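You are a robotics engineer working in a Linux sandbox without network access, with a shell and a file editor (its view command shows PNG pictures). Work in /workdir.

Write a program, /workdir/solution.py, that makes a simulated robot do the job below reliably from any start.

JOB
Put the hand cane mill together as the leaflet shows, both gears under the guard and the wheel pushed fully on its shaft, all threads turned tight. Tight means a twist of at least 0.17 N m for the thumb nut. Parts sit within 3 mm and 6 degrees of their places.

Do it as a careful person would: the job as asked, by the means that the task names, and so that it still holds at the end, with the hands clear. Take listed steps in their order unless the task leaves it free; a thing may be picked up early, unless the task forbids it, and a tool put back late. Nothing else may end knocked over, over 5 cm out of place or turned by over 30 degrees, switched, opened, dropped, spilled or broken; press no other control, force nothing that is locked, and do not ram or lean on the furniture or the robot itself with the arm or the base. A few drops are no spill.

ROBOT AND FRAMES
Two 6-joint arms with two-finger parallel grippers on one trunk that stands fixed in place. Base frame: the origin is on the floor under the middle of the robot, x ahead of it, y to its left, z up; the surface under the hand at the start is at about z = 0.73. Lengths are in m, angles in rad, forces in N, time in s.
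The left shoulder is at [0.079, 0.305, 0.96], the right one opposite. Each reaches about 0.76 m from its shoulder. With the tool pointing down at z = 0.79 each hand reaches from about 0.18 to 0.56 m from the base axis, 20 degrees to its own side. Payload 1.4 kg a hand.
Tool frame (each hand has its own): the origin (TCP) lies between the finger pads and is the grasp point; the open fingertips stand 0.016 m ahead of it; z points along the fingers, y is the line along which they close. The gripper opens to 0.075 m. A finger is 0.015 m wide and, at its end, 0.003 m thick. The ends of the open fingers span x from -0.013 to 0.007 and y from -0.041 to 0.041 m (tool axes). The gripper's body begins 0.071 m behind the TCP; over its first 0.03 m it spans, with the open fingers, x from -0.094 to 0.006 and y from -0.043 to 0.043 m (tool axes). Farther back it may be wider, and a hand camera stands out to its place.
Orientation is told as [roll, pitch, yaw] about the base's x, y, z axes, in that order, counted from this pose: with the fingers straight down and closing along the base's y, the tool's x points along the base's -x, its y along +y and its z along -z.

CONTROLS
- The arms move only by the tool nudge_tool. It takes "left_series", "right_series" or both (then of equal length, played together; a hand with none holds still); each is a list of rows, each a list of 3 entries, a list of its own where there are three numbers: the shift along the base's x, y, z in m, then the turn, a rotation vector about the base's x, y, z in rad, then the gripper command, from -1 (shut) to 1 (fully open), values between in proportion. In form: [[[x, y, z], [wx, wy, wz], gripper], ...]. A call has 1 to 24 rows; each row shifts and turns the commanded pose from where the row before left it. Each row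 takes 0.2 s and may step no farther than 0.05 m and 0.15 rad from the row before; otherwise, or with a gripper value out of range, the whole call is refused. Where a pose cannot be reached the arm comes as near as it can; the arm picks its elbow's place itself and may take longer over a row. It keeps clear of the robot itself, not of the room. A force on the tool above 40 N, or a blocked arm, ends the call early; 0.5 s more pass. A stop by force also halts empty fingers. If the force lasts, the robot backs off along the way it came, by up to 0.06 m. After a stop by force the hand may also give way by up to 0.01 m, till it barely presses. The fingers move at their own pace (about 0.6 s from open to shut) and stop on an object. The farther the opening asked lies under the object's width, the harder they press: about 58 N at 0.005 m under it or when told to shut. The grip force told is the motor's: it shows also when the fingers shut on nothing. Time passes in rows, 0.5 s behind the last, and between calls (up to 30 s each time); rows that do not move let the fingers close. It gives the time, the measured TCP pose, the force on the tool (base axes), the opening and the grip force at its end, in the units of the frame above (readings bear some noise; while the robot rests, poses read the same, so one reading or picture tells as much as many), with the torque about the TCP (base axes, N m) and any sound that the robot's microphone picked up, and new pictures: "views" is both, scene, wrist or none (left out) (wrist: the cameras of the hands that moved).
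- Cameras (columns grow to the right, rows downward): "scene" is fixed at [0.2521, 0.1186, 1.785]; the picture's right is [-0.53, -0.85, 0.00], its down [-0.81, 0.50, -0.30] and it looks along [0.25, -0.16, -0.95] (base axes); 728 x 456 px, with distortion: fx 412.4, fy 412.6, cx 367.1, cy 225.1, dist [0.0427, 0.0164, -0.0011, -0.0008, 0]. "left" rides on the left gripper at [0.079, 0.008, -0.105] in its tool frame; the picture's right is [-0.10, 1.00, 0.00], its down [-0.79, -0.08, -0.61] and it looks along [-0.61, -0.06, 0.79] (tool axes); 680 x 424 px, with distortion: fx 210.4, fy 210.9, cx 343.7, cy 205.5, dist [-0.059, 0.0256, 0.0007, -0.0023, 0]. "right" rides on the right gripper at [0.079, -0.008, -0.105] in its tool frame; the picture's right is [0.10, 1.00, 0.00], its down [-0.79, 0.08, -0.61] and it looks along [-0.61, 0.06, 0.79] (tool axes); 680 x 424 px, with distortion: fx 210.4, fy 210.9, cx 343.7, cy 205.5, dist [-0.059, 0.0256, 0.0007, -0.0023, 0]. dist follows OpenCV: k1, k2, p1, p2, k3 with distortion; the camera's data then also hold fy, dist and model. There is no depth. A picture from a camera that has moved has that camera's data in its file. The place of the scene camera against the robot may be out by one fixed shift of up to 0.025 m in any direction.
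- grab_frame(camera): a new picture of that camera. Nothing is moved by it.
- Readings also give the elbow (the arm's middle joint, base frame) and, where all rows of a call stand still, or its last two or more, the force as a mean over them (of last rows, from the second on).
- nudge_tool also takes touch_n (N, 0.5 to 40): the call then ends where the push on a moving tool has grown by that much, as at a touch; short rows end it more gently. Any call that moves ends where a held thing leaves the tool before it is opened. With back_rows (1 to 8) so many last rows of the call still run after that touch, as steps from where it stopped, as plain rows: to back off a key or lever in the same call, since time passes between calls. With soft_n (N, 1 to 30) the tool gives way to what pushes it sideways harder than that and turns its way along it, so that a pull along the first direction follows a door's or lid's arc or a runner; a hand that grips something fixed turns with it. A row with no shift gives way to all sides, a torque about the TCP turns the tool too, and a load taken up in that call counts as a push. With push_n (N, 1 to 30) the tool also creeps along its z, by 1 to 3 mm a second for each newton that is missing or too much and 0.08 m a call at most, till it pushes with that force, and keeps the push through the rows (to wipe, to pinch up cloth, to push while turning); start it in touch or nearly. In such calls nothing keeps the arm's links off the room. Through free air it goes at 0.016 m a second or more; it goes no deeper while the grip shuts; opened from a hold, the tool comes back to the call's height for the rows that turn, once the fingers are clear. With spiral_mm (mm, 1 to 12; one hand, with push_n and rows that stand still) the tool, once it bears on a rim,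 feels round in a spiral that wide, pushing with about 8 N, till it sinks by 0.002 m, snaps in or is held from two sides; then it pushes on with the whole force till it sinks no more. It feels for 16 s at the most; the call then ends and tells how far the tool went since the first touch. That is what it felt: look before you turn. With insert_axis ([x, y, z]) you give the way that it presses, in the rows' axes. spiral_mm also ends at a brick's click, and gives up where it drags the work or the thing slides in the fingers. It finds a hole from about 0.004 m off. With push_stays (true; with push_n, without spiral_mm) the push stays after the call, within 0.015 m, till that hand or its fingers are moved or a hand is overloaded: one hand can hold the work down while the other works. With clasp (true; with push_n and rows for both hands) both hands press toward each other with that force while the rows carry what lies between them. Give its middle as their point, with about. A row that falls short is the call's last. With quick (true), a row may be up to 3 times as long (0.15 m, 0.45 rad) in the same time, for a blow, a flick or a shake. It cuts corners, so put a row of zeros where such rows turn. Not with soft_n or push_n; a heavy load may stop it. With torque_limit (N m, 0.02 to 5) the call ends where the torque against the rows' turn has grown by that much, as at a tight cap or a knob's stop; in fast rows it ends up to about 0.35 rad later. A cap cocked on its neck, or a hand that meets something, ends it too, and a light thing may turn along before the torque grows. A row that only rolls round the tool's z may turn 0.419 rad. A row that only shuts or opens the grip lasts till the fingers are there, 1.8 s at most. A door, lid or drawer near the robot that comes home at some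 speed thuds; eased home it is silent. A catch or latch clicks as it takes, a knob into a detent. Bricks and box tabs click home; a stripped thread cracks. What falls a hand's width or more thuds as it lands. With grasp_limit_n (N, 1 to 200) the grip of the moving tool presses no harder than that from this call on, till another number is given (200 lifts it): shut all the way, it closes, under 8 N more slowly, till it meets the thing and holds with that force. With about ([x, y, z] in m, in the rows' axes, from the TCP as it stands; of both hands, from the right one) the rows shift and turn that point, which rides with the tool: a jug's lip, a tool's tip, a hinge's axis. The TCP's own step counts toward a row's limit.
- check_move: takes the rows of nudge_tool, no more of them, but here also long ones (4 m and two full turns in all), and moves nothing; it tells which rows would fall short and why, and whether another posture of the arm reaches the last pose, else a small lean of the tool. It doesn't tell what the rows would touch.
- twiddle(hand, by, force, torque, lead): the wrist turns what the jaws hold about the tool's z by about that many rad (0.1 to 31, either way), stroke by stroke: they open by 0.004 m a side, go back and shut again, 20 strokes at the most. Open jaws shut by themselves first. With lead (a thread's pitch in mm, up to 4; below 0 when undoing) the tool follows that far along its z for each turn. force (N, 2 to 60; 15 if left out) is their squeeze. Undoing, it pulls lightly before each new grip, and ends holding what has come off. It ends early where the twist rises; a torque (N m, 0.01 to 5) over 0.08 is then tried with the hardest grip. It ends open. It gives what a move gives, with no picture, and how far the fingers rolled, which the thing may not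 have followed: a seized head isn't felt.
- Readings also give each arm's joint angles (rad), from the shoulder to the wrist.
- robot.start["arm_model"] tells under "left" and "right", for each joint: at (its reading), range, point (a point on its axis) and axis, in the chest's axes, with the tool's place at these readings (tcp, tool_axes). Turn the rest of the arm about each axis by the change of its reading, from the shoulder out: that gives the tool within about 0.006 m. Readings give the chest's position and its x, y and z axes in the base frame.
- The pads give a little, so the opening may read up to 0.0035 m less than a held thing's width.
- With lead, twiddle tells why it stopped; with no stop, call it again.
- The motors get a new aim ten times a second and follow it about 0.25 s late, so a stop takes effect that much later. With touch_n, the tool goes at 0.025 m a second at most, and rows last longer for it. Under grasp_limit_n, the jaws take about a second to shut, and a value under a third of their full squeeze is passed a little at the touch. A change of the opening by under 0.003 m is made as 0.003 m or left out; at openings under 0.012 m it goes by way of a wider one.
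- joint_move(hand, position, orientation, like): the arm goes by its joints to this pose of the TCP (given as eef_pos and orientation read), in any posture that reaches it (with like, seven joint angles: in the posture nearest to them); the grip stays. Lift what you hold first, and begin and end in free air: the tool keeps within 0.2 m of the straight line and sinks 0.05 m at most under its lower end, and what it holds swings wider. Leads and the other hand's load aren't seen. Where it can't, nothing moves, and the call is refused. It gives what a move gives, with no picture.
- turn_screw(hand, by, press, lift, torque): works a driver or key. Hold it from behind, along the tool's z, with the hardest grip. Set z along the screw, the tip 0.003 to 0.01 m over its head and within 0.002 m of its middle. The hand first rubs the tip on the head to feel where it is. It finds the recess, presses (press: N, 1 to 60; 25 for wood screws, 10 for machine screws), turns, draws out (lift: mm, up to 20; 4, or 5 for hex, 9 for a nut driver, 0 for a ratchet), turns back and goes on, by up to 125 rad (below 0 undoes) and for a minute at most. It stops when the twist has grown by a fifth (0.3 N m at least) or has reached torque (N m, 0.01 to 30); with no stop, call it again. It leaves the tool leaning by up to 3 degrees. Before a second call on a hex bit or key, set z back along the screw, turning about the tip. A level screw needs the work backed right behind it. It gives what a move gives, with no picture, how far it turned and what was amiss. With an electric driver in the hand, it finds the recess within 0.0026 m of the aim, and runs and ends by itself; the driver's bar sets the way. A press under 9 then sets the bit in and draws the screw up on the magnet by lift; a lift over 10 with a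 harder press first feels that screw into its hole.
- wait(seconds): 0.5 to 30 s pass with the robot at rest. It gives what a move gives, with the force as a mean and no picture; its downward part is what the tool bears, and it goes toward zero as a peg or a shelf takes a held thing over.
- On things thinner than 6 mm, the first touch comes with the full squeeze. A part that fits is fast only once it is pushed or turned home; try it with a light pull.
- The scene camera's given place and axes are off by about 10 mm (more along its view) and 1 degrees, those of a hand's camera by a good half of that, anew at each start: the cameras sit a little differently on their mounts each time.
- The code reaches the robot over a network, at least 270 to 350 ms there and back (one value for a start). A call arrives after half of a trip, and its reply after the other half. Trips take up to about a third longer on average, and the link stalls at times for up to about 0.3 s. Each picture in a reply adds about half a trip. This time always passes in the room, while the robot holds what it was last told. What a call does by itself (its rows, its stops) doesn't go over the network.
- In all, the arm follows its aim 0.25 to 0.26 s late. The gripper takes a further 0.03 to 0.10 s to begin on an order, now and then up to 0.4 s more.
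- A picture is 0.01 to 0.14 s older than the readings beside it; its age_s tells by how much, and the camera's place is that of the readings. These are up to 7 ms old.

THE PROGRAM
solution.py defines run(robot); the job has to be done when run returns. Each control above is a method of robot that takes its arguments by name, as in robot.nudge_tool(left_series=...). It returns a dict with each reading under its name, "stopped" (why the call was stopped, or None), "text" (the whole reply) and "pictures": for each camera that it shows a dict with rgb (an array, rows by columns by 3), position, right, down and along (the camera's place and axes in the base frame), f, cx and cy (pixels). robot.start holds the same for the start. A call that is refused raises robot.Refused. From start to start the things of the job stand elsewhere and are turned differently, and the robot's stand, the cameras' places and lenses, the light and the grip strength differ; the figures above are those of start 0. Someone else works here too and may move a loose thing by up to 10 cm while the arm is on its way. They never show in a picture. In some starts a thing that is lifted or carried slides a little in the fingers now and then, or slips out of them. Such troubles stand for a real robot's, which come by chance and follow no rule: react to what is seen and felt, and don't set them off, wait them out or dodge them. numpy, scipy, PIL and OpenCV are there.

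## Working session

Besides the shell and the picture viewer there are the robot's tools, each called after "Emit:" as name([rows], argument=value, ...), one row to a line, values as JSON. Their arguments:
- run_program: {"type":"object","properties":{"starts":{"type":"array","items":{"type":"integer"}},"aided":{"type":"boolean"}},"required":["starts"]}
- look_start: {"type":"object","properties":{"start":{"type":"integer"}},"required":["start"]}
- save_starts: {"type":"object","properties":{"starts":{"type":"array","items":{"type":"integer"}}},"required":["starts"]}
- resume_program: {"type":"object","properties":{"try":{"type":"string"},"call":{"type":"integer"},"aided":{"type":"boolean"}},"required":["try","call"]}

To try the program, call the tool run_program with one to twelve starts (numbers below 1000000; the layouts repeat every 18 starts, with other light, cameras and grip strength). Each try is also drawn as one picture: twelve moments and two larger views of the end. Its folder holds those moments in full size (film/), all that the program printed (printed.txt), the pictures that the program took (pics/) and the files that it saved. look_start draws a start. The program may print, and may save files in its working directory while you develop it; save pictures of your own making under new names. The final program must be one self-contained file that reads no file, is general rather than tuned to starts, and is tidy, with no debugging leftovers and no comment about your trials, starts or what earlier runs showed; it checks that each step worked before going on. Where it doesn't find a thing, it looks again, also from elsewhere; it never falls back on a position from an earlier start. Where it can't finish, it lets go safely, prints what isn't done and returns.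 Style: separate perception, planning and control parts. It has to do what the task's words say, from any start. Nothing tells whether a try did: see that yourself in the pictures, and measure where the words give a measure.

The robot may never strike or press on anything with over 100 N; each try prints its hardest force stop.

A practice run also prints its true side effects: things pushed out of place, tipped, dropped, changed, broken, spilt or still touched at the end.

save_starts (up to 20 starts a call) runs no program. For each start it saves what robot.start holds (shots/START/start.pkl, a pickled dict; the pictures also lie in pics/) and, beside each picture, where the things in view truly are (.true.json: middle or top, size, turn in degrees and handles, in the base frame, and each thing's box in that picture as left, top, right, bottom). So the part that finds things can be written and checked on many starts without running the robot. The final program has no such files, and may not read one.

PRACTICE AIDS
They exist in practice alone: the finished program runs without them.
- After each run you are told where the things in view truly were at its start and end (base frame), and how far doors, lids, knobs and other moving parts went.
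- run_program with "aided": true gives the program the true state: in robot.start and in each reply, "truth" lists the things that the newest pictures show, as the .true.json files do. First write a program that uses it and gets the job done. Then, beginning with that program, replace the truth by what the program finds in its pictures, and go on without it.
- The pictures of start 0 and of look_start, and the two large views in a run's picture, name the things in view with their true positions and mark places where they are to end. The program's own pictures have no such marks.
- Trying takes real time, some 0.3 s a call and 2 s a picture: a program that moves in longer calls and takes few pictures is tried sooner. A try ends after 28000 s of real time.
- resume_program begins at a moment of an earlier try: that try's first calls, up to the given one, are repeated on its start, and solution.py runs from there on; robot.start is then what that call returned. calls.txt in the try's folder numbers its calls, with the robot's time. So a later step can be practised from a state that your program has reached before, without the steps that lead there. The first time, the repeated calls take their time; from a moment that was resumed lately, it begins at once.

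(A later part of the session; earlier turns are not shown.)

```bash
cd /workdir && cat src/h_arm.py src/j_job.py
```

```text
# ======================================================================================
# Control: moving the arms
# ======================================================================================
class Trouble(Exception):
    """A step did not go as planned."""


def play(aims, **options):
    """Plays joint aims, one a row, for one arm or both; raises Trouble if the robot stops short."""
    first = next(iter(aims))
    for i in range(0, len(aims[first]), 24):
        series = {}
        for arm, rows in aims.items():
            poses = arm.chain.tool(np.array([arm.aim] + list(rows[i:i + 24])))
            series[arm.side + '_series'] = [[(B[:3, 3] - A[:3, 3]).tolist(), rotvec(B[:3, :3] @ A[:3, :3].T).tolist(),
                                             arm.grip] for A, B in zip(poses, poses[1:])]
            arm.aim = rows[i:i + 24][-1]
        reply = first.call('nudge_tool', **series, **options)
        if reply['stopped'] or 'now the measured' in reply['text'] or 'out of reach' in reply['text']:
            for arm in aims:
                arm.restart()
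                arm.dropped = 'left the tool' in (reply['stopped'] or '')
            raise Trouble(f'the {first.side} arm stopped: {reply["stopped"] or "out of reach"}')


class Arm:
    """Drives one soft arm to true poses. Its aim leads them by what it gives under its load and by a learnt trim."""
    STIFFNESS = np.array([450, 450, 450, 14, 14, 14.0])
    MOST_TRIM = np.array([2, 2.5, 3.5, 4, 4, 4]) * DEG

    def __init__(self, robot, world, side):
        self.robot, self.world, self.side = robot, world, side
        self.tool = world.tools[side]
        self.chain = self.tool.chain
        self.reply, self.grip, self.held_width, self.dropped = robot.start, 1.0, 0.0, False
        self.restart()

    @property
    def load(self):
        return self.world.load_of(self.tool)

    @property
    def emptied(self):
        """Whether the load has slipped out of the fingers."""
        return bool(self.load) and (self.dropped or self.tool.opening < self.held_width / 2)

    def restart(self):
        """Goes on from where the arm is, after the robot itself has moved or stopped it."""
        self.aim, self.goal, self.trim = self.tool.q, self.tool.q, np.zeros(6)

    def call(self, control, **arguments):
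        try:
            self.reply = getattr(self.robot, control)(**arguments)
        except self.robot.Refused as refusal:
            self.restart()
            raise Trouble(f'the robot refused: {refusal}')
        self.world.follow(self.reply)
        return self.reply

    def aim_for(self, posture):
        self.goal = q = self.tool.reading_for(posture)
        sag = (self.chain.gravity(q, self.tool.load) - self.chain.gravity(q, 0)) / self.STIFFNESS if self.tool.load else 0
        return q - sag + self.trim

    def timing(self, path, pace):
        """When, in rows of at most pace metres, each posture of a path is reached."""
        poses = self.chain.tool(path)
        turn = norm((poses[1:, :3, :3] - poses[:-1, :3, :3]).reshape(-1, 9)) / 2 ** 0.5
        length = np.maximum(norm(np.diff(poses[:, :3, 3], axis=0)) / pace, turn / min(0.13, 8 * pace))
        return np.r_[0, np.cumsum(length + 1e-9)]

    @staticmethod
    def rows(path, time):
        """The path, cut into rows that begin and end gently."""
        share = np.ones(int(time[-1]) + (3 if time[-1] > 1.5 else 1))
        share[[0, -1]] = 0.35
        return list(np.array([np.interp(np.cumsum(share) / share.sum() * time[-1], time, q) for q in path.T]).T)

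    def move(self, stretches, pace, **options):
        """Moves through stretches of true postures, slowing down between them."""
        aims = [self.aim]
        for stretch in stretches:
            path = aims[-1:] + [self.aim_for(q) for q in stretch]
            path = np.vstack(path[:1] + [posture_line(a, b, 0.02)[1:] for a, b in zip(path, path[1:])])
            aims += self.rows(path, self.timing(path, pace))
        play({self: aims[1:] + aims[-1:]}, **options)

    def postures(self, poses):
        postures = self.chain.solve(np.array(poses))
        if self.chain.room(postures).min() < 1.0 * DEG or abs(np.diff(postures, axis=0)).max(initial=0) > 0.7:
            raise Trouble(f'the {self.side} arm cannot reach there')
        return postures

    def glide(self, poses, pace=0.012, **options):
        """Moves the tool along straight lines through the poses."""
        path = []
        for A, B in zip([self.tool.pose] + list(poses), poses):
            step = step_between(A, B)
            count = int(max(norm(step[:3]) / 0.015, norm(step[3:]) / 0.08)) + 1
            path += [blend(A, B, k / count) for k in range(1, count + 1)]
        self.move([self.postures(path)], pace, **options)

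    def travel(self, T):
        """Goes to a tool pose by a way that is clear of everything known."""
        goal, body = self.chain.solve(T), self.load
        load = apply(body.local, body.kind.shape.skin(8)) if body else np.zeros((0, 3))
        path = self.chain.room(goal).min() > 0 and find_path(
            self.chain, free_space(self.world, self.tool), self.tool.posture, goal, self.tool.opening, load)
        if not path:
            raise Trouble(f'the {self.side} arm finds no free way')
        self.trim = np.zeros(6)
        self.move([[q] for q in path[1:]], 0.03)
        self.check_lag()

    def park(self):
        if norm(self.tool.posture - self.tool.home) > 0.15:
            self.travel(self.chain.tool(self.tool.home))

    def lag(self):
        """The shift by which the tool has fallen short of its last goal."""
        goal, now = self.chain.tool(np.array([self.goal, self.tool.q]))
        return goal[:3, 3] - now[:3, 3]

    def check_lag(self):
        """After a move through free air the arm has to be near its goal."""
        if norm(self.lag()) > 22 * MM or abs(self.goal - self.tool.q).max() > 5 * DEG:
            self.restart()
            raise Trouble(f'the {self.side} arm has not got where it was sent')

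    def learn(self, gain):
        """Trims the aim by a share of what the last move, made through free air, has fallen short."""
        self.check_lag()
        self.trim = np.clip(self.trim + gain * (self.goal - self.tool.q), -self.MOST_TRIM, self.MOST_TRIM)
        self.goal = self.goal + gain * (self.tool.q - self.goal)

    def miss(self, T, point=(0, 0, 0)):
        """How far a point of the tool is from where it would be at T, with a little added for the turn."""
        return norm(apply(T, point) - apply(self.tool.pose, point)) + 0.03 * norm(step_between(T, self.tool.pose)[3:])

    def settle(self, T, back, tolerance, point=(0, 0, 0), tries=4):
        """Comes to a pose in free air. Each try ends with the same short approach, so friction acts alike in each."""
        for k in range(tries):
            if self.miss(T, point) < tolerance:
                break
            self.move([[q] for q in self.postures([shifted(T, d * MM * back) for d in (5, 3, 1, 0)])], 0.008)
            self.learn(0.9 if self.miss(T, point) > 2 * MM else 0.6)

    def advance(self, start, direction, distance, step, firmness):
        """Goes along a line from start, in steps, till it is held back by firmness; gives how far it got."""
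        for gone in np.linspace(0, distance, int(np.ceil(distance / step)) + 1)[1:]:
            self.glide([shifted(start, gone * direction)], pace=0.005)
            if self.lag() @ direction > firmness or norm(self.reply[self.side + '_ft_force']) > 24:
                break
        return (self.tool.pose - start)[:3, 3] @ direction

    def relax(self):
        """Stops pressing on whatever the tool touches."""
        self.move([[self.tool.posture]], 0.01)

    def open(self, width):
        """Moves the fingers to an opening; at 0 they close on whatever is between them."""
        self.grip = float(np.clip(2 * width / FULL_OPENING - 1, -1, 1))
        play({self: [self.aim]})


def glide_together(arms, grasps, way, pace=0.01):
    """Moves a thing that both hands hold, at the grasps, through a way of close poses."""
    paths = [np.array([arm.aim] + [arm.aim_for(q) for q in arm.postures(way @ grasp)]) for arm, grasp in zip(arms, grasps)]
    time = np.r_[0, np.cumsum(np.max([np.diff(arm.timing(path, pace)) for arm, path in zip(arms, paths)], axis=0))]
    play({arm: arm.rows(path, time) for arm, path in zip(arms, paths)})


# ======================================================================================
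# The job
# ======================================================================================
Deviation = namedtuple('Deviation', 'rest shift short aside turn')


def deviation(frame, body, seat):
    """How a part differs from the nearest like pose of its seat, in the frame's axes."""
    kind, T = body.kind, inv(frame.pose) @ body.pose
    rests, spin = seat.pose @ kind.twins, Z if kind is WHEEL else kind.spin
    rest = rests[np.argmax(np.einsum('kij,ij->k', rests[:, :3, :3], T[:3, :3]))]
    if spin is not None:
        rest = pose(rest[:3, 3], aligning(T[:3, :3] @ spin, rest[:3, :3] @ spin) @ T[:3, :3])
    shift = apply(T, kind.shape.middle) - apply(rest, kind.shape.middle)
    out = unit(np.array(seat.lead[-1], float)) if seat.depth else Z
    return Deviation(rest, shift, shift @ out, norm(shift - shift @ out * out), norm(rotvec(rest[:3, :3].T @ T[:3, :3])))


def is_home(kind, off):
    """Whether a part is home. A seat guides a part that is fully in, but for the pan, which has play all round."""
    if kind is PAN:
        return off.short < 1.6 * MM and off.turn < 3 * DEG and (off.aside < 2.1 * MM or norm(off.shift[:2] * (0.3, 1)) < 1.3 * MM)
    return -5 * MM < off.short < 1.9 * MM and off.aside < 3.8 * MM and off.turn < 5 * DEG


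class Job(Worker):
    """Goes through the leaflet, step by step."""

    def __init__(self, robot):
        super().__init__(robot)
        self.vain_searches = Counter()

    def choose(self, seat):
        """The spare part that best suits a seat: the right way up, and on the seat's side."""
        world = self.world
        side = np.sign((world.frame.pose[:3, :3] @ seat.pose[:3, 3])[1])
        spare = [body for body in world.parts if body.kind is seat.kind and not body.seat]
        return max(spare, key=lambda body: body.pose[2, 2] * seat.pose[2, 2] + side * body.pose[1, 3] - 9 * body.lost)

    def goals(self, seat, twins):
        """The ways into a seat. The wheel's hole has to line up with the flats of its shaft."""
        rests = self.world.shaft.local @ ON_SHAFT if seat.kind is WHEEL else seat.pose @ twins
        return seat_goals(seat, self.world.frame.pose, rests)

    def spots(self, body):
        return Ground(free_space(self.world, skip=[body]), self.world.trays).spots(body.kind.shape.radius)

    def find_strays(self):
        """Looks for whatever has gone from its place, so that the hands keep clear of it."""
        if self.world.frame.lost:
            self.locate_frame()
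        for body in self.world.parts:
            if body.lost and self.vain_searches[body] < 2 and not any(arm.load for arm in self.arms):
                self.vain_searches[body] += 1
                self.locate(body)
                del self.vain_searches[body]

    def recover(self, trouble):
        """Notes what has slipped out of the hands."""
        print(f'Trying again: {trouble}.')
        for arm in self.arms:
            if arm.emptied:
                arm.load.lost = True
                self.world.release(arm.load)
                self.look(arm.side)

    def place_frame(self):
        """Stands the frame where the hands reach all round it."""
        world, frame = self.world, self.world.frame
        for _ in range(10):
            try:
                self.find_strays()
                space = free_space(world, skip=[frame])
                floor = Ground(space, world.trays)
                site = work_site(floor)
                step = step_between(frame.pose, site)
                if norm(step[:2]) < 0.02 and abs(step[5]) < 7 * DEG:
                    return
                legs = carrying_legs(self.arms, space, frame_path(floor, frame.pose, site))
                if legs is None:
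                    raise Trouble('the hands cannot carry the frame')
                self.carry_frame(legs)
            except Trouble as trouble:
                self.recover(trouble)
        raise Trouble('the frame could not be stood in front of the robot')

    def fetch(self, body, seat, tried):
        """Picks a part up with the first grasp of its best route to the seat, and gives the goals of that leg."""
        if seat.kind is WHEEL:
            self.read_shaft()
        frame, poses, space = self.world.frame, Grasps.of(body.kind).poses, free_space(self.world, skip=[body])
        shunned = sum(1.5 * np.exp(-(norm((poses - grasp)[:, :3].reshape(-1, 12)) / 0.6) ** 2) for grasp in tried)
        leads, shift = np.array(seat.lead) * MM, deviation(frame, body, seat).shift
        leads = leads[norm(leads) > norm(shift) + 5 * MM] - shift
        lift = lifting_way(space, body.kind.shape, body.pose, leads @ frame.pose[:3, :3].T)
        leg = Router(self.arms, space, body.kind, lift, self.goals(seat, SAME[None]), self.spots(body), shunned).first_leg()
        leg = leg or slanted_leg(self.arms, space, body.kind, lift)
        if leg is None:
            body.lost = True
            raise Trouble(f'there is no way to bring the {body.kind.name} to its seat')
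        tried.append(leg.grasp)
        self.pick(body, leg, lift)
        return [leg.goal] if leg.goal else []

    def deliver(self, arm, seat=None, planned=()):
        """Takes the held part to the planned goal or, if the grasp has changed too much, to the next best."""
        body, kind = arm.load, arm.load.kind
        space, grasp = free_space(self.world, arm.tool), inv(body.local)
        choices = [table_goals(kind, self.spots(body)), hanging_goals(kind, body.pose, self.spots(body))]
        if body.lost:
            choices.reverse()
        elif planned:
            choices = [planned, self.goals(seat, kind.twins)] + choices
        for goals in choices:
            goal = reachable_goal(arm, space, kind, goals, grasp, arm.held_width)
            if goal:
                return self.set_down(arm, goal.way) if goal.rest is None else self.insert(arm, seat, goal)
        raise Trouble(f'there is no place to put the {kind.name} down')

    def examine(self, body, seat):
        """How a part that has been put in sits. What looks wrong from the hand is looked at from elsewhere too."""
        shifts = {body: [scatter(1.5, 2), scatter((1, 1, 7), 2, body.local[:3, :3]), scatter(6, 8)]}
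        arm = min(self.arms, key=lambda arm: norm((arm.tool.pose - body.pose)[:3, 3]))
        fits, used, offs = self.look(arm.side, shifts), [unit(middle_of(body) - apply(arm.tool.pose, EYE))], []
        while True:
            found = fits.get(body, NO_FIT)
            if credible(found) and found.count > 30:
                offs.append(deviation(self.world.frame, body, seat))
                if is_home(body.kind, offs[-1]) or len(offs) > 1 or offs[-1].aside > 12 * MM or body.kind is NUT:
                    return offs[-1]
            if len(used) > 3:
                break
            fits, ray = self.inspect(middle_of(body), 0.08, used, shifts)
            used.append(ray)
        if not offs:
            body.lost = True
            raise Trouble(f'the {body.kind.name} is not in its seat')
        return offs[-1]

    def finish(self, body, seat):
        """Brings a part that has been put in fully home, if a push or a twist can. Tells whether it is home."""
        for attempt in range(5):
            off = self.examine(body, seat)
            place = apply(body.local, body.kind.shape.middle)
            if body.kind is NUT:
                on_stud = off.aside < 4 * MM and off.short < 12 * MM and off.turn < 20 * DEG
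                if on_stud:
                    self.tighten(body, seat)
                return on_stud
            if is_home(body.kind, off):
                return True
            if body.kind is PAN and off.turn < 15 * DEG and abs(off.shift[0]) < 8 * MM and attempt < 4:
                side = np.sign(off.shift[1])
                distance = abs(off.shift[1]) + (attempt > 0 and off.short > 1.6 * MM) * MM
                self.push(body, distance, place + (0, side * 49 * MM, 3 * MM), -side * Y, X, 0.04)
            elif body.kind in (HALF, DOUBLE) and off.aside < 4 * MM and off.turn < 8 * DEG and attempt < 2:
                self.push(body, off.short + MM, place + body.kind.shape.high[2] * Z - 3 * MM * Z, -Z, Y, 0.017)
            else:
                break
        return False

    def install(self, seat):
        """Works at one step of the leaflet till its part is home."""
        world, body, planned, tried = self.world, self.choose(seat), [], []
        for _ in range(24):
            try:
                self.find_strays()
                arm = next((arm for arm in self.arms if arm.load), None)
                if arm:
                    goals, planned = planned, []
                    self.deliver(arm, seat, goals)
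                    continue
                if body.lost:
                    body = self.choose(seat)
                if body.lost:
                    break
                if body.parent is world.frame and self.finish(body, seat):
                    world.constrain(world.frame, body, deviation(world.frame, body, seat).rest, scatter(1.0, 1.0))
                    body.seat = seat
                    return
                planned = self.fetch(body, seat, tried)
            except Trouble as trouble:
                self.recover(trouble)
        raise Trouble(f'the {body.kind.name} could not be put in')

    def review(self):
        """Looks once more at the parts that nothing holds, and puts right what has shifted."""
        for body in self.world.parts:
            if body.kind in (CHUTE, GUARD, WHEEL):
                seat, body.seat = body.seat, None
                self.install(seat)

    def assemble(self):
        self.survey()
        self.place_frame()
        for seat in LEAFLET:
            self.install(seat)
        self.review()

    def stand_down(self):
        """Puts down what the hands hold, and takes them clear."""
        for _ in range(6):
            try:
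                for arm in self.arms:
                    if arm.load:
                        self.deliver(arm)
                return self.use(None)
            except Trouble as trouble:
                self.recover(trouble)
        for arm in self.arms:
            if arm.load and arm.tool.pose[2, 3] < TABLE + 0.06:
                arm.open(FULL_OPENING)

    def undone(self):
        return [seat.kind.name for seat in LEAFLET if not any(body.seat is seat for body in self.world.parts)]


def run(robot):
    job = Job(robot)
    try:
        job.assemble()
    except Trouble as trouble:
        print(f'Giving up: {trouble}.')
    finally:
        job.stand_down()
    print(f'Not put in: {", ".join(job.undone())}.' if job.undone() else 'The mill is put together.')
```

```bash
cd /workdir && cat src/i_skills.py
```

```text
# ======================================================================================
# Control: looking
# ======================================================================================
class Looker:
    """Moves the hands' cameras about to learn where things are."""

    def __init__(self, robot):
        self.robot, self.world = robot, World(robot.start)
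        self.arms = [Arm(robot, self.world, side) for side in SIDES]
        self.shot, self.album = None, []

    def use(self, arm):
        """Gets the other arm out of the way, unless it holds something. If need be, this one makes room first."""
        for other in self.arms:
            if other is not arm and not other.load:
                try:
                    other.park()
                except Trouble:
                    for each in sorted(self.arms, key=lambda each: each is other):
                        if not each.load:
                            each.park()

    def look(self, name, shifts=None, data=None):
        """Takes in a picture, and marks as lost the loose things that it should show but does not."""
        data = data or self.robot.grab_frame(camera=name)['pictures'][name]
        world, picture = self.world, Picture(data)
        if name == 'scene':
            world.find_layout(name, picture)
        fits = world.look(name, picture, shifts)
        self.shot = Shot(name, picture, world.cameras[name].pose)
        self.album = self.album[-5:] + [(name, data, self.shot.camera)]
        if sum(map(credible, fits.values())) >= 2:
            for body, found in fits.items():
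                if body.parent is not world.frame and not body.held and body not in world.trays:
                    body.lost = found.count >= (120 if body is world.frame else 30) and found.score < 0.25
        return fits

    def inspect(self, point, standoff, used=(), shifts=None, arms=None):
        """Looks at a point with a free hand's camera, from a direction unlike those used; gives the fits and the direction."""
        free = [arm for arm in self.arms if not arm.load]
        space = free_space(self.world, free[0].tool if len(free) == 1 else None)
        for arm, T in itertools.islice(viewpoints(arms or free, space, point, standoff, used), 4):
            try:
                self.use(arm)
                if arm.grip < 0.9 and free_space(self.world).hand_gap(arm.tool.pose[None], FULL_OPENING)[0] > 5 * MM:
                    arm.open(FULL_OPENING)
                arm.travel(T)
            except Trouble:
                continue
            if arm.grip < 0.9:
                arm.open(FULL_OPENING)
            return self.look(arm.side, shifts), unit(point - apply(T, EYE))
        raise Trouble('no camera gets a view of the place')

    def survey(self):
        """Finds the frame, the trays and the parts, and with that how the arms and the cameras are off."""
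        world = self.world
        for name in ('scene',) + SIDES:
            self.look(name, data=self.robot.start['pictures'][name])
        if any(body.lost for body in [world.frame] + world.trays):
            self.use(None)
            self.look('scene')
        if any(body.lost for body in world.trays):
            raise Trouble('the trays are not in sight')
        for arm, tray in zip(self.arms[::-1], world.trays[::-1]):
            between = (tray.pose[:3, 3] + world.frame.pose[:3, 3]) / 2
            for point, standoff in ((tray.pose[:3, 3], 0.26), (tray.pose[:3, 3], 0.17), (between, 0.24)):
                self.inspect(point, standoff, arms=[arm])
        self._turn_frame_right()

    def _turn_frame_right(self):
        """The frame's two sides look much alike; keeps the way round that the last pictures bear out better."""
        world, frame = self.world, self.world.frame
        poses, scores = (frame.pose, frame.pose @ pose(R=HALF_TURNS['z'])), np.zeros(2)
        for name, data, camera in self.album:
            view = world.view(name, Picture(data))._replace(camera=camera)
            fits = [fit([view], [(FRAME.shape, SAME)], T, scatter(2, 0.5), [frame]) for T in poses]
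            scores += [found.score * found.count ** 0.5 for found in fits]
        if scores[1] > scores[0]:
            frame.reset(None, poses[1], scatter((2, 2, 0.3), (0.05, 0.05, 0.7)))

    def locate_frame(self):
        frame, used = self.world.frame, []
        self.use(None)
        self.look('scene')
        for standoff in (0.26, 0.2, 0.2):
            if frame.lost:
                raise Trouble('the frame is not to be found')
            used.append(self.inspect(middle_of(frame), standoff, used)[1])
        self.album = self.album[-4:]
        self._turn_frame_right()

    def _hunches(self, body):
        """Yields places where a lost part may be: by the last pictures, by the fixed camera, and then anywhere."""
        world, last = self.world, np.r_[middle_of(body)[:2], TABLE + 0.02]
        if self.shot.name in SIDES:
            fits = world.search(body, self.shot, last, 0.33)
            yield from (apply(found.pose, body.kind.shape.middle) for found in fits[:2] if credible(found))
        yield last
        self.use(None)
        self.look('scene')
        shot = self.shot
        for radius in (0.16, 0.8):
            yield from (apply(found.pose, body.kind.shape.middle) for found in world.search(body, shot, last, radius)[:3])
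        yield from sorted(ground((0.27, 0.75), (-0.52, 0.6), 0.15) + 0.02 * Z, key=lambda point: norm(point - last))

    def locate(self, body):
        """Finds a lost part, and confirms it from close by."""
        world, kind, seen = self.world, body.kind, []
        sure = CREDIBLE + (0.11 if kind.paint in COLOURS else 0.14)
        for point in self._hunches(body):
            if any(norm(point - other) < 0.04 for other in seen):
                continue
            seen.append(point)
            try:
                ray = self.inspect(point, min(0.06 + 1.6 * kind.shape.radius, 0.19))[1]
                for found in filter(credible, world.search(body, self.shot, point, 0.12)[:1]):
                    world.adopt(body, found)
                    self.inspect(middle_of(body), 0.06 + 0.6 * kind.shape.radius, [ray])
                    body.lost = True
                    for closer in world.search(body, self.shot, middle_of(body), 0.025)[:1]:
                        if closer.score > sure and closer.count >= 40:
                            return world.adopt(body, closer)
            except Trouble:
                body.lost = True
        raise Trouble(f'the {kind.name} is not to be found')

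    def read_shaft(self):
        """Finds how the long roller's hexagon end is turned."""
        world, shaft, used, contrast = self.world, self.world.shaft, [], 0
        for _ in range(3):
            used.append(self.inspect(apply(shaft.pose, 85 * MM * X), 0.07, used)[1])
            contrast = contrast + crease_contrast(world.view(self.shot.name, self.shot.picture), shaft)
            if len(used) > 1 and contrast.max() > 4 * np.median(contrast):
                break
        spin = pose(R=turns(X, wrap(contrast.argmax() * 2 * DEG, 60 * DEG)))
        shaft.reset(world.frame, shaft.local @ spin, scatter(0.3, (1, 0.1, 0.1)))

    def spot(self, arm, body):
        """Looks at a body that the hand is about to take, and makes sure that it still is where it was."""
        before = body.pose
        found = self.look(arm.side, {body: nudges(body)}).get(body, NO_FIT)
        if found.count >= 30 and not credible(found):
            body.lost = True
        if body.lost or apart(body.kind, before[None], body.pose)[0] > 8 * MM:
            raise Trouble(f'the {body.kind.name} is not where it was')

    def watch(self, arm):
        """Looks at the thing in the hand, which may have slid or slipped out."""
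        body = arm.load
        if arm.emptied:
            raise Trouble(f'the {body.kind.name} has slipped out')
        if body.lost:
            return
        body.loosen(scatter(0.08, 0.1))
        found = self.look(arm.side, {body: slips(body)}).get(body, NO_FIT)
        if found.count >= 20 and not credible(found):
            wider = [scatter((s, 3, s), (6, a, 6), body.local[:3, :3]) for s in (6, 12) for a in (15, 35)]
            found = self.world.measure(arm.side, self.shot.picture, body, wider)
        if found.count >= 20 and found.score < 0.3:
            body.lost = True
            raise Trouble(f'the {body.kind.name} is not in the hand as it was')


# ======================================================================================
# Control: picking, placing, pushing and turning
# ======================================================================================
class Worker(Looker):
    """The hands' skills. Each checks its result and raises Trouble if it has not worked."""

    def close_on(self, body, leg):
        """Brings the hand to a grasp, looking as it comes nearer, and closes the fingers."""
        arm = leg.arm
        openings = [min(ajar(leg.width) + more * MM, FULL_OPENING) for more in (14, 7, 0)]
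        opening, out = way_out(arm.chain, free_space(self.world, arm.tool), body.pose @ leg.grasp, openings)
        arm.open(opening)
        arm.travel(shifted(body.pose @ leg.grasp, out))
        self.spot(arm, body)
        arm.settle(shifted(body.pose @ leg.grasp, out), unit(out), 2 * MM)
        outside = arm.tool.pose
        try:
            for share in (0.45, 0.0):
                arm.glide([shifted(body.pose @ leg.grasp, share * out + 2 * MM * unit(out))])
                if norm(arm.lag()) > 5.5 * MM:
                    raise Trouble(f'the fingers met something on their way to the {body.kind.name}')
                arm.learn(0.5)
                self.spot(arm, body)
            arm.settle(body.pose @ leg.grasp, unit(out), 0.9 * MM, PAD, tries=3)
            arm.open(0)
            if arm.tool.opening < 0.8 * MM or abs(arm.tool.opening - leg.width + 0.7 * MM) > 3.2 * MM and not leg.slanted:
                arm.open(opening)
                raise Trouble(f'the fingers did not close well on the {body.kind.name}')
        except Trouble:
            arm.glide([outside])
            raise

    def withdraw(self, arm, back=Z):
        """Opens the fingers and draws the hand out into the free air."""
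        T = arm.tool.pose
        openings = [min(ajar(arm.tool.opening) + more * MM, FULL_OPENING) for more in (7, 0)]
        opening, out = way_out(arm.chain, free_space(self.world, arm.tool), T, openings, back)
        arm.open(opening)
        if arm.miss(T) > 2 * MM:
            arm.learn(1.0)
            arm.glide([T])
        arm.glide([shifted(T, out)])

    def carry_frame(self, legs):
        """Carries the frame, which is too heavy for one hand, along the legs' way."""
        frame, holding = self.world.frame, []
        self.use(None)
        try:
            for leg in legs:
                self.close_on(frame, leg)
                holding.append(leg.arm)
            grasps = [inv(frame.pose) @ arm.tool.pose for arm in self.arms]
            try:
                self._lift_along(grasps, legs[0].goal.way @ inv(legs[0].goal.way[0]) @ frame.pose)
            finally:
                self._lower(grasps)
        finally:
            for arm in holding[::-1]:
                self.withdraw(arm)
                self.look(arm.side, {frame: nudges(frame)})

    def _lift_along(self, grasps, way):
        for arm in self.arms:
            arm.tool.load = FRAME.mass / 2
        for stretch in [way[:1]] * 3 + np.array_split(way[1:], 3):
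            glide_together(self.arms, grasps, shifted(stretch, 0.012 * Z))
            for arm in self.arms:
                arm.learn(0.5)

    def _lower(self, grasps):
        def standing():
            T = blend(*[arm.tool.pose @ inv(grasp) for arm, grasp in zip(self.arms, grasps)], 0.5)
            return flat_pose(*T[:2, 3], TABLE, heading(T))

        self.world.frame.reset(None, standing(), scatter((4, 4, 0.3), (0.05, 0.05, 2)))
        way = self.world.frame.pose[None]
        glide_together(self.arms, grasps, way, 0.004)
        for arm in self.arms:
            arm.tool.load, arm.trim = 0.0, np.zeros(6)
        glide_together(self.arms, grasps, way, 0.004)

    def pick(self, body, leg, lift):
        """Takes hold of a part and brings it out along lift, a way that ends where it lies."""
        arm, shifts = leg.arm, (lift[::-1] - lift[-1])[1:, :3, 3]
        self.use(arm)
        self.close_on(body, leg)
        self.world.grasp(body, arm.tool, leg.grasp)
        body.lost, arm.dropped, arm.held_width = leg.slanted, False, 2 * MM if leg.slanted else arm.tool.opening
        T = arm.tool.pose
        arm.glide([shifted(T, shifts[0])], pace=0.005)
        if norm(arm.lag()) > 11 * MM:
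            self.let_go(arm, self.world.frame)
            raise Trouble(f'the {body.kind.name} is stuck')
        arm.learn(0.7)
        arm.glide(shifted(T, shifts[1:]))
        self.watch(arm)

    def let_go(self, arm, parent=None, back=Z):
        self.world.release(arm.load, parent)
        arm.relax()
        self.withdraw(arm, back)

    def set_down(self, arm, way):
        """Stands the held thing on the table. If it is not known how it sits in the hand, feels for the table from higher up."""
        body = arm.load
        height = (body.kind.shape.radius if body.lost else 0) + 6 * MM
        arm.travel(shifted(way[0], (height - 6 * MM) * Z) @ inv(body.local))
        self.watch(arm)
        corners = apply(way[-1] @ inv(body.local), hand_points(arm.tool.opening, False))
        if corners[:, 2].min() < TABLE and not body.lost:
            raise Trouble(f'the {body.kind.name} has slid in the fingers')
        start = shifted(way[-1], height * Z) @ inv(body.local)
        arm.glide([start])
        arm.settle(start, Z, 1.2 * MM)
        arm.advance(start, -Z, 2 * height + 2 * MM, 3.5 * MM, 2.2 * MM)
        self.let_go(arm)
        body.loosen(scatter(1.5, 2))
        if not credible(self.look(arm.side, {body: [scatter(3, 4)] + nudges(body)}).get(body, NO_FIT)):
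            body.lost = True

    def insert(self, arm, seat, goal):
        """Puts the held part into its seat, or as near to it as the fingers fit, and lets go."""
        body, frame, lead = arm.load, self.world.frame, np.array(seat.lead) * MM

        def tool_at(offset):
            return frame.pose @ shifted(goal.rest, offset) @ inv(body.local)

        arm.travel(tool_at(lead[0]))
        self.watch(arm)
        if frame.lost:
            raise Trouble('the frame is not where it was')
        arm.settle(tool_at(lead[0]), Z, 1.2 * MM)
        trail, back = [arm.tool.pose], frame.pose[:3, :3] @ unit(lead[-1]) if seat.depth else Z
        try:
            for corner in lead[1:]:
                self.watch(arm)
                arm.glide([tool_at(corner)], pace=0.008)
                arm.settle(tool_at(corner), Z, 1.0 * MM, tries=2)
                trail.append(arm.tool.pose)
            if seat.depth:
                self._enter(arm, seat, goal, tool_at)
            else:
                arm.glide([tool_at(goal.release)], pace=0.008)
            self.watch(arm)
        except Trouble:
            arm.glide([shifted(arm.tool.pose, (trail[-1] - arm.tool.pose)[:3, 3] @ back * back)] + trail[::-1])
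            raise
        self.let_go(arm, frame, back)
        drop = (goal.rest - body.local)[2, 3] * goal.release.any()
        body.reset(frame, shifted(body.local, drop * Z), scatter(0.6, 1))
        frame.loosen(scatter((0.3, 0.3, 0), (0, 0, 0.1)))

    def _enter(self, arm, seat, goal, tool_at):
        """Gets the held part into the mouth of its seat and down it, trying beside the aim where it stands on the rim.

        After some misses, a jam or a slip, the other hand's camera helps from the side.
        """
        body, frame, out = arm.load, self.world.frame, unit(np.array(seat.lead[-1], float))
        back, across = frame.pose[:3, :3] @ out, aligning(Z, out)[:, :2]
        heights = body.kind.shape.vertices @ (out @ goal.rest[:3, :3])
        nose = body.kind.shape.vertices[heights < heights.min() + 0.1 * MM].mean(0)
        grid = np.array(list(itertools.product(np.arange(-3.4, 3.5, 0.2), repeat=2))) * MM
        hover, used, jams = (seat.depth + 2.5) * MM * out, [], 0
        for attempt in range(15):
            body.unsure |= attempt in (2, 7)
            if body.unsure or attempt == 0:
                chance = np.exp(-0.5 * (norm(grid) / ((0.8 + attempt / 15) * MM)) ** 2)
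            aside = across @ grid[chance.argmax()]
            for _ in range(4 if attempt % 3 == 0 or body.unsure else 2):
                arm.settle(tool_at(hover + aside), back, 0.5 * MM, apply(body.local, nose))
                self.watch(arm)
                if body.unsure:
                    self._glance(body, (nose + body.kind.shape.middle) / 2, used)
                if arm.miss(tool_at(hover + aside), apply(body.local, nose)) < 0.7 * MM:
                    break
            start = tool_at(hover + aside)
            if arm.advance(start, -back, 9 * MM, 4.5 * MM, 3.5 * MM) < 6 * MM:
                tried = (apply(inv(frame.pose) @ body.pose, nose) - apply(goal.rest, nose)) @ across
                chance *= 1 - 0.9 * np.exp(-0.5 * (norm(grid - tried) / (0.55 * MM)) ** 2)
            elif self._slide_home(arm, shifted(start, -9 * MM * back), back, (seat.depth - 6.5) * MM, goal.release):
                return
            else:
                body.unsure, jams = True, jams + 1
            arm.glide([shifted(start, 2 * MM * back)], pace=0.005)
            if jams > 2:
                break
        raise Trouble(f'the {body.kind.name} does not go into its seat')

    def _glance(self, body, point, used):
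        """Adds a look with the free hand's camera, from a new side, to the holding hand's last look at its part."""
        own, point = self.shot, apply(body.pose, point)
        try:
            used.append(self.inspect(point, 0.09, used[-2:] + [unit(point - own.camera[:3, 3])])[1])
            self.world.triangulate(body, [own, self.shot])
        except Trouble as trouble:
            print(f'No look from the side: {trouble}.')
        body.unsure = False
        self.use(None)

    @staticmethod
    def _slide_home(arm, start, back, depth, release):
        """Goes down a seat to where the part is let go, or else till it touches. Tells whether it got there."""
        distance, gone = depth - norm(release), 0.0
        if distance > 4 * MM:
            gone = arm.advance(start, -back, distance - 2 * MM, 7 * MM, 4 * MM)
        if gone > distance - 9 * MM:
            rest = max(distance - gone, 0) + (0.1 if release.any() else 7) * MM
            gone += arm.advance(shifted(start, -gone * back), -back, rest, 3.5 * MM, 2.5 * MM)
        return gone > distance - 4 * MM

    def push(self, body, distance, point, direction, across, opening):
        """Pushes a part in the frame along with the fingertips, watching it go. All is told in the frame's axes."""
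        world, frame, R = self.world, self.world.frame, self.world.frame.pose[:3, :3]
        target, run_up = shifted(body.local, distance * direction), distance + 6 * MM
        arm, T = pushing_pose(self.arms, free_space(world, skip=[body]), body.kind.shape, frame.pose @ target,
                              apply(frame.pose, point + distance * direction), R @ direction, R @ across, opening, run_up)
        if arm is None:
            raise Trouble(f'no hand can push the {body.kind.name}')
        self.use(arm)
        arm.open(opening)
        start = shifted(inv(frame.pose) @ T, -run_up * direction)
        out = way_out(arm.chain, free_space(world, arm.tool), frame.pose @ start, [opening])[1]
        arm.travel(shifted(frame.pose @ start, out))
        for share in (0.4, 0.0):
            self.look(arm.side)
            arm.glide([shifted(frame.pose @ start, share * out)])
        arm.settle(frame.pose @ start, unit(out), 0.7 * MM)
        start, gone = arm.tool.pose, 5 * MM
        for _ in range(14):
            left = (apply(target, body.kind.shape.middle) - apply(body.local, body.kind.shape.middle)) @ direction
            if left < 0.5 * MM or arm.lag() @ R @ direction > 6 * MM:
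                break
            step = min(0.6 * left + 0.4 * MM, 10 * MM)
            gone += step
            arm.glide([shifted(start, gone * R @ direction)], pace=0.005)
            body.reset(frame, shifted(body.local, step * direction), scatter(1.5, 1.5))
            self.look(arm.side, {body: [scatter(4, 4)]})
        arm.trim = np.zeros(6)
        T = shifted(arm.tool.pose, -5 * MM * R @ direction)
        arm.glide([T, shifted(T, way_out(arm.chain, free_space(world, arm.tool), T, [opening])[1])])

    def tighten(self, body, seat):
        """Screws a nut that stands on its stud down, setting the hand anew for each spell of turning.

        It is tight once it is down and the twist has twice in a row risen to the torque.
        """
        frame, stops = self.world.frame, 0

        def knob():
            return np.r_[seat.pose[:2, 3], body.local[2, 3] + 21 * MM]

        for _ in range(16):
            arm, T = twisting_pose(self.arms, apply(frame.pose, knob()))
            above = inv(frame.pose) @ shifted(T, 24 * MM * Z)
            self.use(arm)
            arm.open(0.038)
            arm.travel(frame.pose @ above)
            if not credible(self.look(arm.side, {body: [scatter((0.1, 0.1, 2), 0.1)]}).get(body, NO_FIT)):
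                body.lost = True
                raise Trouble('the thumb nut is not on its stud')
            height = body.local[2, 3] - seat.pose[2, 3]
            if stops >= 2 and height < 1.8 * MM:
                return
            T = frame.pose @ pose(knob() + PAD, above[:3, :3])
            arm.glide([T])
            arm.settle(T, Z, 0.8 * MM)
            reply = arm.call('twiddle', hand=arm.side, by=7.0, lead=THREAD_PITCH, torque=NUT_TORQUE)
            arm.restart()
            stops = stops + 1 if 'twist' in (reply['stopped'] or '') else 0
            height = max(height - abs(reply.get('fingers rolled', 0)) / (2 * np.pi) * THREAD_PITCH * MM, 0)
            body.reset(frame, shifted(seat.pose, height * Z), scatter((0.1, 0.1, 0.6), 0.1))
            arm.glide([shifted(arm.tool.pose, 28 * MM * Z)])
        raise Trouble('the thumb nut does not turn tight')
```

```bash
cd /workdir && cat src/g_planner.py | head -330
```

```text
# ======================================================================================
# Planning: free space
# ======================================================================================
ATTITUDES = np.array([turns(Z, azimuth * DEG) @ turns(Y, -tilt * DEG) @ TOOL_DOWN @ turns(Z, roll * DEG)
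                      for tilt in range(0, 70, 11) for azimuth in range(0, 360, 20 if tilt else 360)
                      for roll in range(0, 360, 30 if tilt else 10)])


def hand_points(openings, fine):
    """Points on the hand, in the tool's frame, for each opening."""
    half = np.asarray(openings, float)[..., None, None] / 2 * Y
    rigid = np.vstack([PALM.skin(8 if fine else 18), CAMERA_STALK.skin(12 if fine else 22)])
    fingers = [shape.skin(5 if fine else 11) + side * half for shape, side in zip(FINGER_HULLS, (1, -1))]
    return np.concatenate(fingers + [np.broadcast_to(rigid, half.shape[:-2] + rigid.shape)], axis=-2)


class Space:
    """The solids that the robot keeps clear of, over the table and short of what stands behind the trays."""

    def __init__(self, solids, back=np.inf, floor=TABLE):
        self.solids, self.back, self.floor = list(solids), back, floor
        corners = [apply(T, shape.vertices) for shape, T in self.solids]
        self.boxes = [np.float32([v.min(0) - FAR_ENOUGH, v.max(0) + FAR_ENOUGH]) for v in corners]

    def plus(self, solids):
        return Space(self.solids + list(solids), self.back, self.floor)

    def gap(self, points):
        """The least clearance of each set of points; points has the shape (sets, points, 3)."""
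        gap = np.full(len(points), FAR_ENOUGH)
        if not len(points):
            return gap
        axes = np.ascontiguousarray(np.moveaxis(points, -1, 0), np.float32)
        low, high = axes.min(2).T, axes.max(2).T
        gap = np.minimum(gap, np.minimum(low[:, 2] - self.floor, self.back - high[:, 0]))
        for (shape, T), (a, b) in zip(self.solids, self.boxes):
            sets = np.flatnonzero((low < b).all(1) & (high > a).all(1) & (gap > -2 * MM))
            x, y, z = axes[:, sets]
            i, j = np.nonzero((x > a[0]) & (x < b[0]) & (y > a[1]) & (y < b[1]) & (z > a[2]) & (z < b[2]))
            if len(i):
                np.minimum.at(gap, sets[i], shape.distance(apply(inv(T), points[sets[i], j])))
        return gap

    def hand_gap(self, tools, openings, fine=True):
        openings = np.broadcast_to(openings, len(tools))
        return np.concatenate([np.zeros(0)] + [
            self.gap(apply(tools[i:i + 200], hand_points(openings[i:i + 200], fine))) for i in range(0, len(tools), 200)])

    def arm_gap(self, chain, q):
        links = chain.links(q)
        return self.gap(np.concatenate([apply(links[k], ARM_LINKS[k].skin(28)) for k in (1, 2)], axis=1))


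def free_space(world, tool=None, skip=()):
    """The space among the things that no hand holds; for a given tool, also around the other arm and its load."""
    solids = [(body.kind.shape, body.pose) for body in world.known()
              if body not in skip and not (body.held and tool in (None, body.parent))]
    solids += [solid for other in world.tools.values() if tool not in (None, other) for solid in other.solids()]
    back = max((apply(tray.pose, tray.kind.shape.vertices)[:, 0].max() for tray in world.trays if not tray.lost), default=0.7)
    return Space(solids + [(TRUNK, SAME)], back + 0.035)


def beside_parked(space, arms):
    """For each arm, the space that is left to it while the other is parked."""
    return [space.plus(solid for other in arms if other is not arm for solid in other.tool.solids(other.tool.home))
            for arm in arms]


class Ground:
    """The bare table top between the trays' outer edges, as a map of distances from what stands on it."""
    CELL = 2 * MM
    CORNER = np.array([0.1, -0.9])

    def __init__(self, space, trays):
        edges = np.vstack([apply(tray.pose, tray.kind.shape.vertices) for tray in trays])[:, 1]
        (x0, y0), (x1, y1) = self._cells(np.array([[NEAR_EDGE, edges.min() + 0.02], [space.back, edges.max() - 0.02]]))
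        bare = np.zeros((900, 450), np.uint8)
        bare[y0:y1, x0:x1] = 1
        for shape, T in space.solids:
            corners = apply(T, shape.vertices)
            if corners[:, 2].min() < TABLE + 0.04:
                cv2.fillConvexPoly(bare, cv2.convexHull(self._cells(corners)), 0)
        self.distances = self.CELL * (cv2.distanceTransform(bare, cv2.DIST_L2, 5)
                                      - cv2.distanceTransform(1 - bare, cv2.DIST_L2, 5))

    def _cells(self, points):
        return np.clip(np.round((points[..., :2] - self.CORNER) / self.CELL), 0, [449, 899]).astype(np.int32)

    def room(self, points):
        cells = self._cells(points)
        return self.distances[cells[..., 1], cells[..., 0]]

    def spots(self, radius, count=10):
        """Well spread places with room for a thing of that radius and for the fingers."""
        grid = ground((NEAR_EDGE, 0.62), (-0.5, 0.51), 0.01)
        grid = grid[self.room(grid) > radius + 0.016]
        spots, apart = [], np.full(len(grid), 0.11)
        while len(spots) < count and apart.max(initial=0) > 0.04:
            spots.append(grid[np.argmax(apart - 0.15 * norm((grid - (0.34, 0, TABLE)) * (2, 0.6, 0)))])
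            apart = np.minimum(apart, norm(grid - spots[-1]))
        return spots


def line(T, shift, spacing=0.016):
    """Poses along a straight way that starts shift away from T and ends at T."""
    return shifted(T, np.linspace(1, 0, int(np.ceil(norm(shift) / spacing)) + 1)[:, None] * shift)


def polyline(T, shifts):
    """Poses along a way that leads through the shifts from T and ends at T."""
    corners = np.vstack([shifts, np.zeros(3)])
    return np.concatenate([line(shifted(T, b), a - b)[:-1] for a, b in zip(corners, corners[1:])] + [T[None]])


def posture_line(q0, q1, spacing=0.035):
    return q0 + np.linspace(0, 1, int(abs(q1 - q0).max() / spacing) + 2)[:, None] * (q1 - q0)


def find_path(chain, space, start, goal, opening, load, margin=16 * MM):
    """Postures from start to goal that keep the arm and its load (points in the tool's frame) clear, or None."""
    points = np.vstack([hand_points(opening, False), load])

    def gaps(q):
        return np.minimum(space.gap(apply(chain.tool(q), points)), space.arm_gap(chain, q))

    ends = np.array([start, goal])
    allowance = gaps(ends) - 2.5 * MM
    marks = apply(chain.tool(ends), [(0, 0, 0), (0, 0, -0.12)])

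    def free(a, b):
        q = posture_line(a, b)
        away = norm(apply(chain.tool(q), [(0, 0, 0), (0, 0, -0.12)])[:, None] - marks).min(2)
        need = np.minimum((allowance + 0.25 * np.maximum(away - 6 * MM, 0)).min(1), margin)
        return all((gaps(q[k::3]) >= need[k::3]).all() for k in (1, 2, 0))

    if free(start, goal):
        return [start, goal]
    raise_arm = np.array([0, -1.0, 0.35, 0.65, 0, 0])
    trees = [[[start]], [[goal]]]
    for attempt in range(400):
        side = attempt % 2
        level = min(attempt / 40, 1.0)
        branch = trees[side][0 if attempt < 30 else RANDOM.integers(len(trees[side]))]
        via = (branch[-1] + (ends[1 - side] - branch[-1]) * RANDOM.choice([0, 0.15, 0.3, 0.5])
               + raise_arm * RANDOM.uniform(0.06, 0.25 + 0.5 * level)
               + RANDOM.standard_normal(6) * RANDOM.uniform(0, 0.4) * level ** 2)
        via = np.clip(via, chain.low + 5 * DEG, chain.high - 5 * DEG)
        if not free(branch[-1], via):
            continue
        trees[side].append(branch + [via])
        for other in sorted(trees[1 - side], key=lambda b: len(b) + norm(b[-1] - via))[:4]:
            if free(via, other[-1]):
                path = branch + [via] + other[::-1]
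                return path[::-1] if side else path
    return None


def way_out(chain, space, T, openings, back=Z):
    """The opening, and the straight shift between T and the free air, with which the empty hand is clearest."""
    options = []
    steps = np.arange(0, 0.15, 0.008)
    for direction in (back, -T[:3, 2], unit(back - T[:3, 2]), Z):
        tools = shifted(T, steps[:, None] * direction)
        within = np.cumprod(chain.room(chain.solve(tools)).min(1) > 3 * DEG).sum()
        for opening in openings if within > 3 else ():
            gaps = space.hand_gap(tools[:within], opening)
            gaps[0] = space.hand_gap(tools[[0] * 4], np.linspace(openings[-1], opening, 4)).min()
            end = 3 + np.argmax(np.minimum(gaps[3:], 13 * MM) - 0.02 * abs(steps[3:within] - 0.04))
            least = np.minimum(gaps[:end + 1], 6 * MM)
            options.append((least.min() + 0.3 * least.mean() + 0.2 * min(gaps[end], 13 * MM) - 0.004 * steps[end]
                            - 1e-5 * len(options), opening, steps[end] * direction))
    return max(options, key=lambda option: option[0])[1:] if options else (openings[-1], np.zeros(3))


def lifting_way(space, shape, T, leads):
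    """The way, ending at T, along which a thing best comes free: straight up, or through the shifts in leads."""
    def merit_of(way):
        gaps = space.gap(apply(way, shape.skin(6)))
        return min(gaps[0], 8 * MM) + 3 * min(gaps[:-1].min() + 2 * MM, 0) - 1e-5 * len(way)

    return max([line(T, height * Z) for height in (0.04, 0.07, 0.1, 0.13)] + [polyline(T, leads)] * bool(len(leads)), key=merit_of)


def viewpoints(arms, space, point, standoff, used=()):
    """Yields arms with free tool poses, best first, whose cameras have a clear and new view of the point."""
    R, far = np.tile(ATTITUDES, (4, 1, 1)), np.repeat([1, 1.4, 1.9, 2.6], len(ATTITUDES))
    tools = pose(point - R[:, :, 2] * (standoff * far)[:, None], R)
    eyes = apply(tools, [EYE])[:, 0]
    rays = unit(point - eyes)
    worth = 1.5 * np.log(far) + ramp(-rays[:, 2], 0.8, 0.4) + sum(2 * ramp(rays @ ray, 0.75, 1) for ray in used)
    postures = [arm.chain.solve(tools) for arm in arms]
    costs = np.array([worth + arm.chain.strain(q) + 0.15 * np.nan_to_num(norm(q - arm.tool.q))
                      for arm, q in zip(arms, postures)])
    for a, k in zip(*np.unravel_index(np.argsort(costs, axis=None)[:600], costs.shape)):
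        if (np.isfinite(costs[a, k]) and space.hand_gap(tools[k:k + 1], FULL_OPENING, False)[0] > 20 * MM
                and space.arm_gap(arms[a].chain, postures[a][k:k + 1])[0] > 20 * MM):
            solids = [(shape, shifted(T, -eyes[k])) for shape, T in space.solids]
            if first_hits(solids, rays[k:k + 1])[0][0] > norm(point - eyes[k]) - 0.03:
                yield arms[a], tools[k]


# ======================================================================================
# Planning: grasps and regrasps
# ======================================================================================
SITE_X, SITE_YAW = 0.34, -60 * DEG


class Grasps:
    """All the ways in which the hand can hold one kind of thing: tool poses in its frame, with widths and costs.

    They are sorted into families: grasps that are the same but for a symmetry of the thing.
    """
    known = {}

    @classmethod
    def of(cls, kind):
        if kind not in cls.known:
            cls.known[kind] = cls(kind)
        return cls.known[kind]

    def __init__(self, kind):
        around = turns(Y, np.arange(0, 360, 6) * DEG)
        around = np.concatenate([around, HALF_TURNS['z'] @ around])
        R = np.concatenate([aligning(Y, grip.axis) @ around for grip in kind.grips])
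        centres, _, widths, costs = (np.repeat(np.array(v), len(around), axis=0) for v in zip(*kind.grips))
        poses = pose(centres - R @ PAD, R)
        keep = np.flatnonzero(Space([(kind.shape, SAME)], floor=-np.inf).hand_gap(poses, ajar(widths), False) > 0.8 * MM)
        family = self._families(kind, poses[keep])
        keep = keep[np.argsort(family)]
        self.family = np.unique(np.sort(family), return_inverse=True)[1]
        self.starts = np.flatnonzero(np.diff(self.family, prepend=-1))
        self.poses, self.widths = poses[keep], widths[keep]
        pad = np.array(list(itertools.product(np.linspace(-7, 6, 6), [0], np.linspace(-10, 12, 9)))) * MM
        depth = np.maximum(self.widths / 2 - 1.2 * MM, 0)[:, None, None] * Y
        touch = np.min([kind.shape.contains(apply(self.poses, pad + side * depth).reshape(-1, 3))
                        .reshape(len(keep), -1).mean(1) for side in (1, -1)], axis=0)
        lever = norm(np.cross(centres[keep] - kind.shape.middle, R[keep, :, 1]))
        self.costs = costs[keep] + ramp(touch, 0.6, 0.0) ** 2 + min(kind.mass, 0.5) * lever / 0.012

    @staticmethod
    def _families(kind, poses):
        def features(T):
            return (T[:, :3] * [1, 1, 1, 30]).reshape(len(T), -1)

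        tree, family = cKDTree(features(poses)), np.arange(len(poses))
        for twin in kind.twins:
            distance, index = tree.query(features(twin @ poses), distance_upper_bound=0.02)
            family = np.where(np.isfinite(distance), np.minimum(family, index), family)
        return family

    def by_family(self, costs):
        return np.minimum.reduceat(costs, self.starts, axis=-1)


def ajar(width):
    """The least opening with which the fingers pass a thing of that width."""
    return np.clip(width + 7 * MM, 12.5 * MM, FULL_OPENING)


def clearance_cost(gap):
    return np.where(gap > 0.8 * MM, 3 * ramp(gap, 7 * MM, 0) ** 2 + 0.3 * ramp(gap, 15 * MM, 0), np.inf)


def posture_costs(chain, way, grasps):
    """Strain of the arm on a way of a thing with each grasp; inf where it cannot follow."""
    cost = np.full(len(grasps), np.inf)
    downward = -grasps[:, :3, 2] @ way[-1, 2, :3]
    left = np.flatnonzero(downward > -0.15)
    q = chain.solve(way[-1] @ grasps[left])
    strain = chain.strain(q)
    left, q, strain = (v[np.isfinite(strain)] for v in (left, q, strain))
    far = chain.solve(way[0] @ grasps[left])
    cost[left] = np.where(abs(far - q).max(-1) < 1.2, np.maximum(strain, chain.strain(far)), np.inf)
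    return cost + 0.3 * ramp(downward, 0.9, 0.0)


def way_gaps(chain, space, kind, way, grasps, widths):
    """The hand's clearance along a way of a thing, if it can also get out from where the way ends."""
    openings, ends = ajar(widths), way[-1] @ grasps
    gap = space.hand_gap(ends, openings, fine=False)
    for k, T in enumerate(way[::-1]):
        left = np.flatnonzero(gap > 0)
        tools = T @ grasps[left]
        gap[left] = np.minimum(gap[left], space.hand_gap(tools, openings[left]))
        if k in (0, len(way) - 1):
            gap[left] = np.minimum(gap[left], space.arm_gap(chain, chain.solve(tools)) - 6 * MM)
    space, shut_in = space.plus([(kind.shape, way[-1])]), gap > 0
    for directions in (np.tile(way_back(way), (len(ends), 1)), -ends[:, :3, 2]):
        left = np.flatnonzero(shut_in)
        for distance in (0.032, 0.02, 0.01):
            left = left[space.hand_gap(shifted(ends[left], distance * directions[left]), openings[left], False) > 0.5 * MM]
        shut_in[left] = False
    return np.where(shut_in, -1, gap)


def way_back(way):
    return unit(way[-2, :3, 3] - way[-1, :3, 3])


def blindness(space, shape, T, grasps):
    """The share of a thing at T that other things hide from the hand's camera, for each grasp."""
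    eyes = apply(T @ grasps, [EYE])[:, 0]
    return np.mean([first_hits([(solid, shifted(P, -point)) for solid, P in space.solids], unit(eyes - point))[0]
                    < norm(eyes - point) for point in apply(T, some_of(shape.marks[:, :3], 6))], axis=0)


# A goal is a way of a thing to where it is let go. If it is a seat, rest is where the thing belongs in the frame and
# mouth is its pose as it meets the seat.
Goal = namedtuple('Goal', 'way cost rest release mouth lean', defaults=[0.0, None, None, None, np.pi])
Leg = namedtuple('Leg', 'arm grasp width goal slanted', defaults=[False])


def seat_goals(seat, frame, rests):
    lead = np.array(seat.lead) * MM
    return [Goal(frame @ polyline(shifted(rest, release), lead - release), 0.5 * k, rest, release,
                 frame @ shifted(rest, (seat.depth + 4) * MM * unit(lead[-1])), seat.lean * DEG)
            for rest in rests for k, release in enumerate(np.array(seat.release) * MM)]


def table_goals(kind, spots):
    """Ways to set a thing down; those on which it would stand tall and tippy cost more."""
    goals = []
    for bed in kind.beds:
        corners = apply(bed, kind.shape.vertices)
        feet = corners[corners[:, 2] < 0.3 * MM, :2]
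        tippy = ramp(corners[:, 2].max() / (np.ptp(feet, axis=0).min() + MM), 2, 6)
        goals += [Goal(line(shifted(T, spot), 0.035 * Z), 0.7 * tippy)
                  for spot in spots for T in resting_turns(kind, [bed], 30 * DEG)]
```

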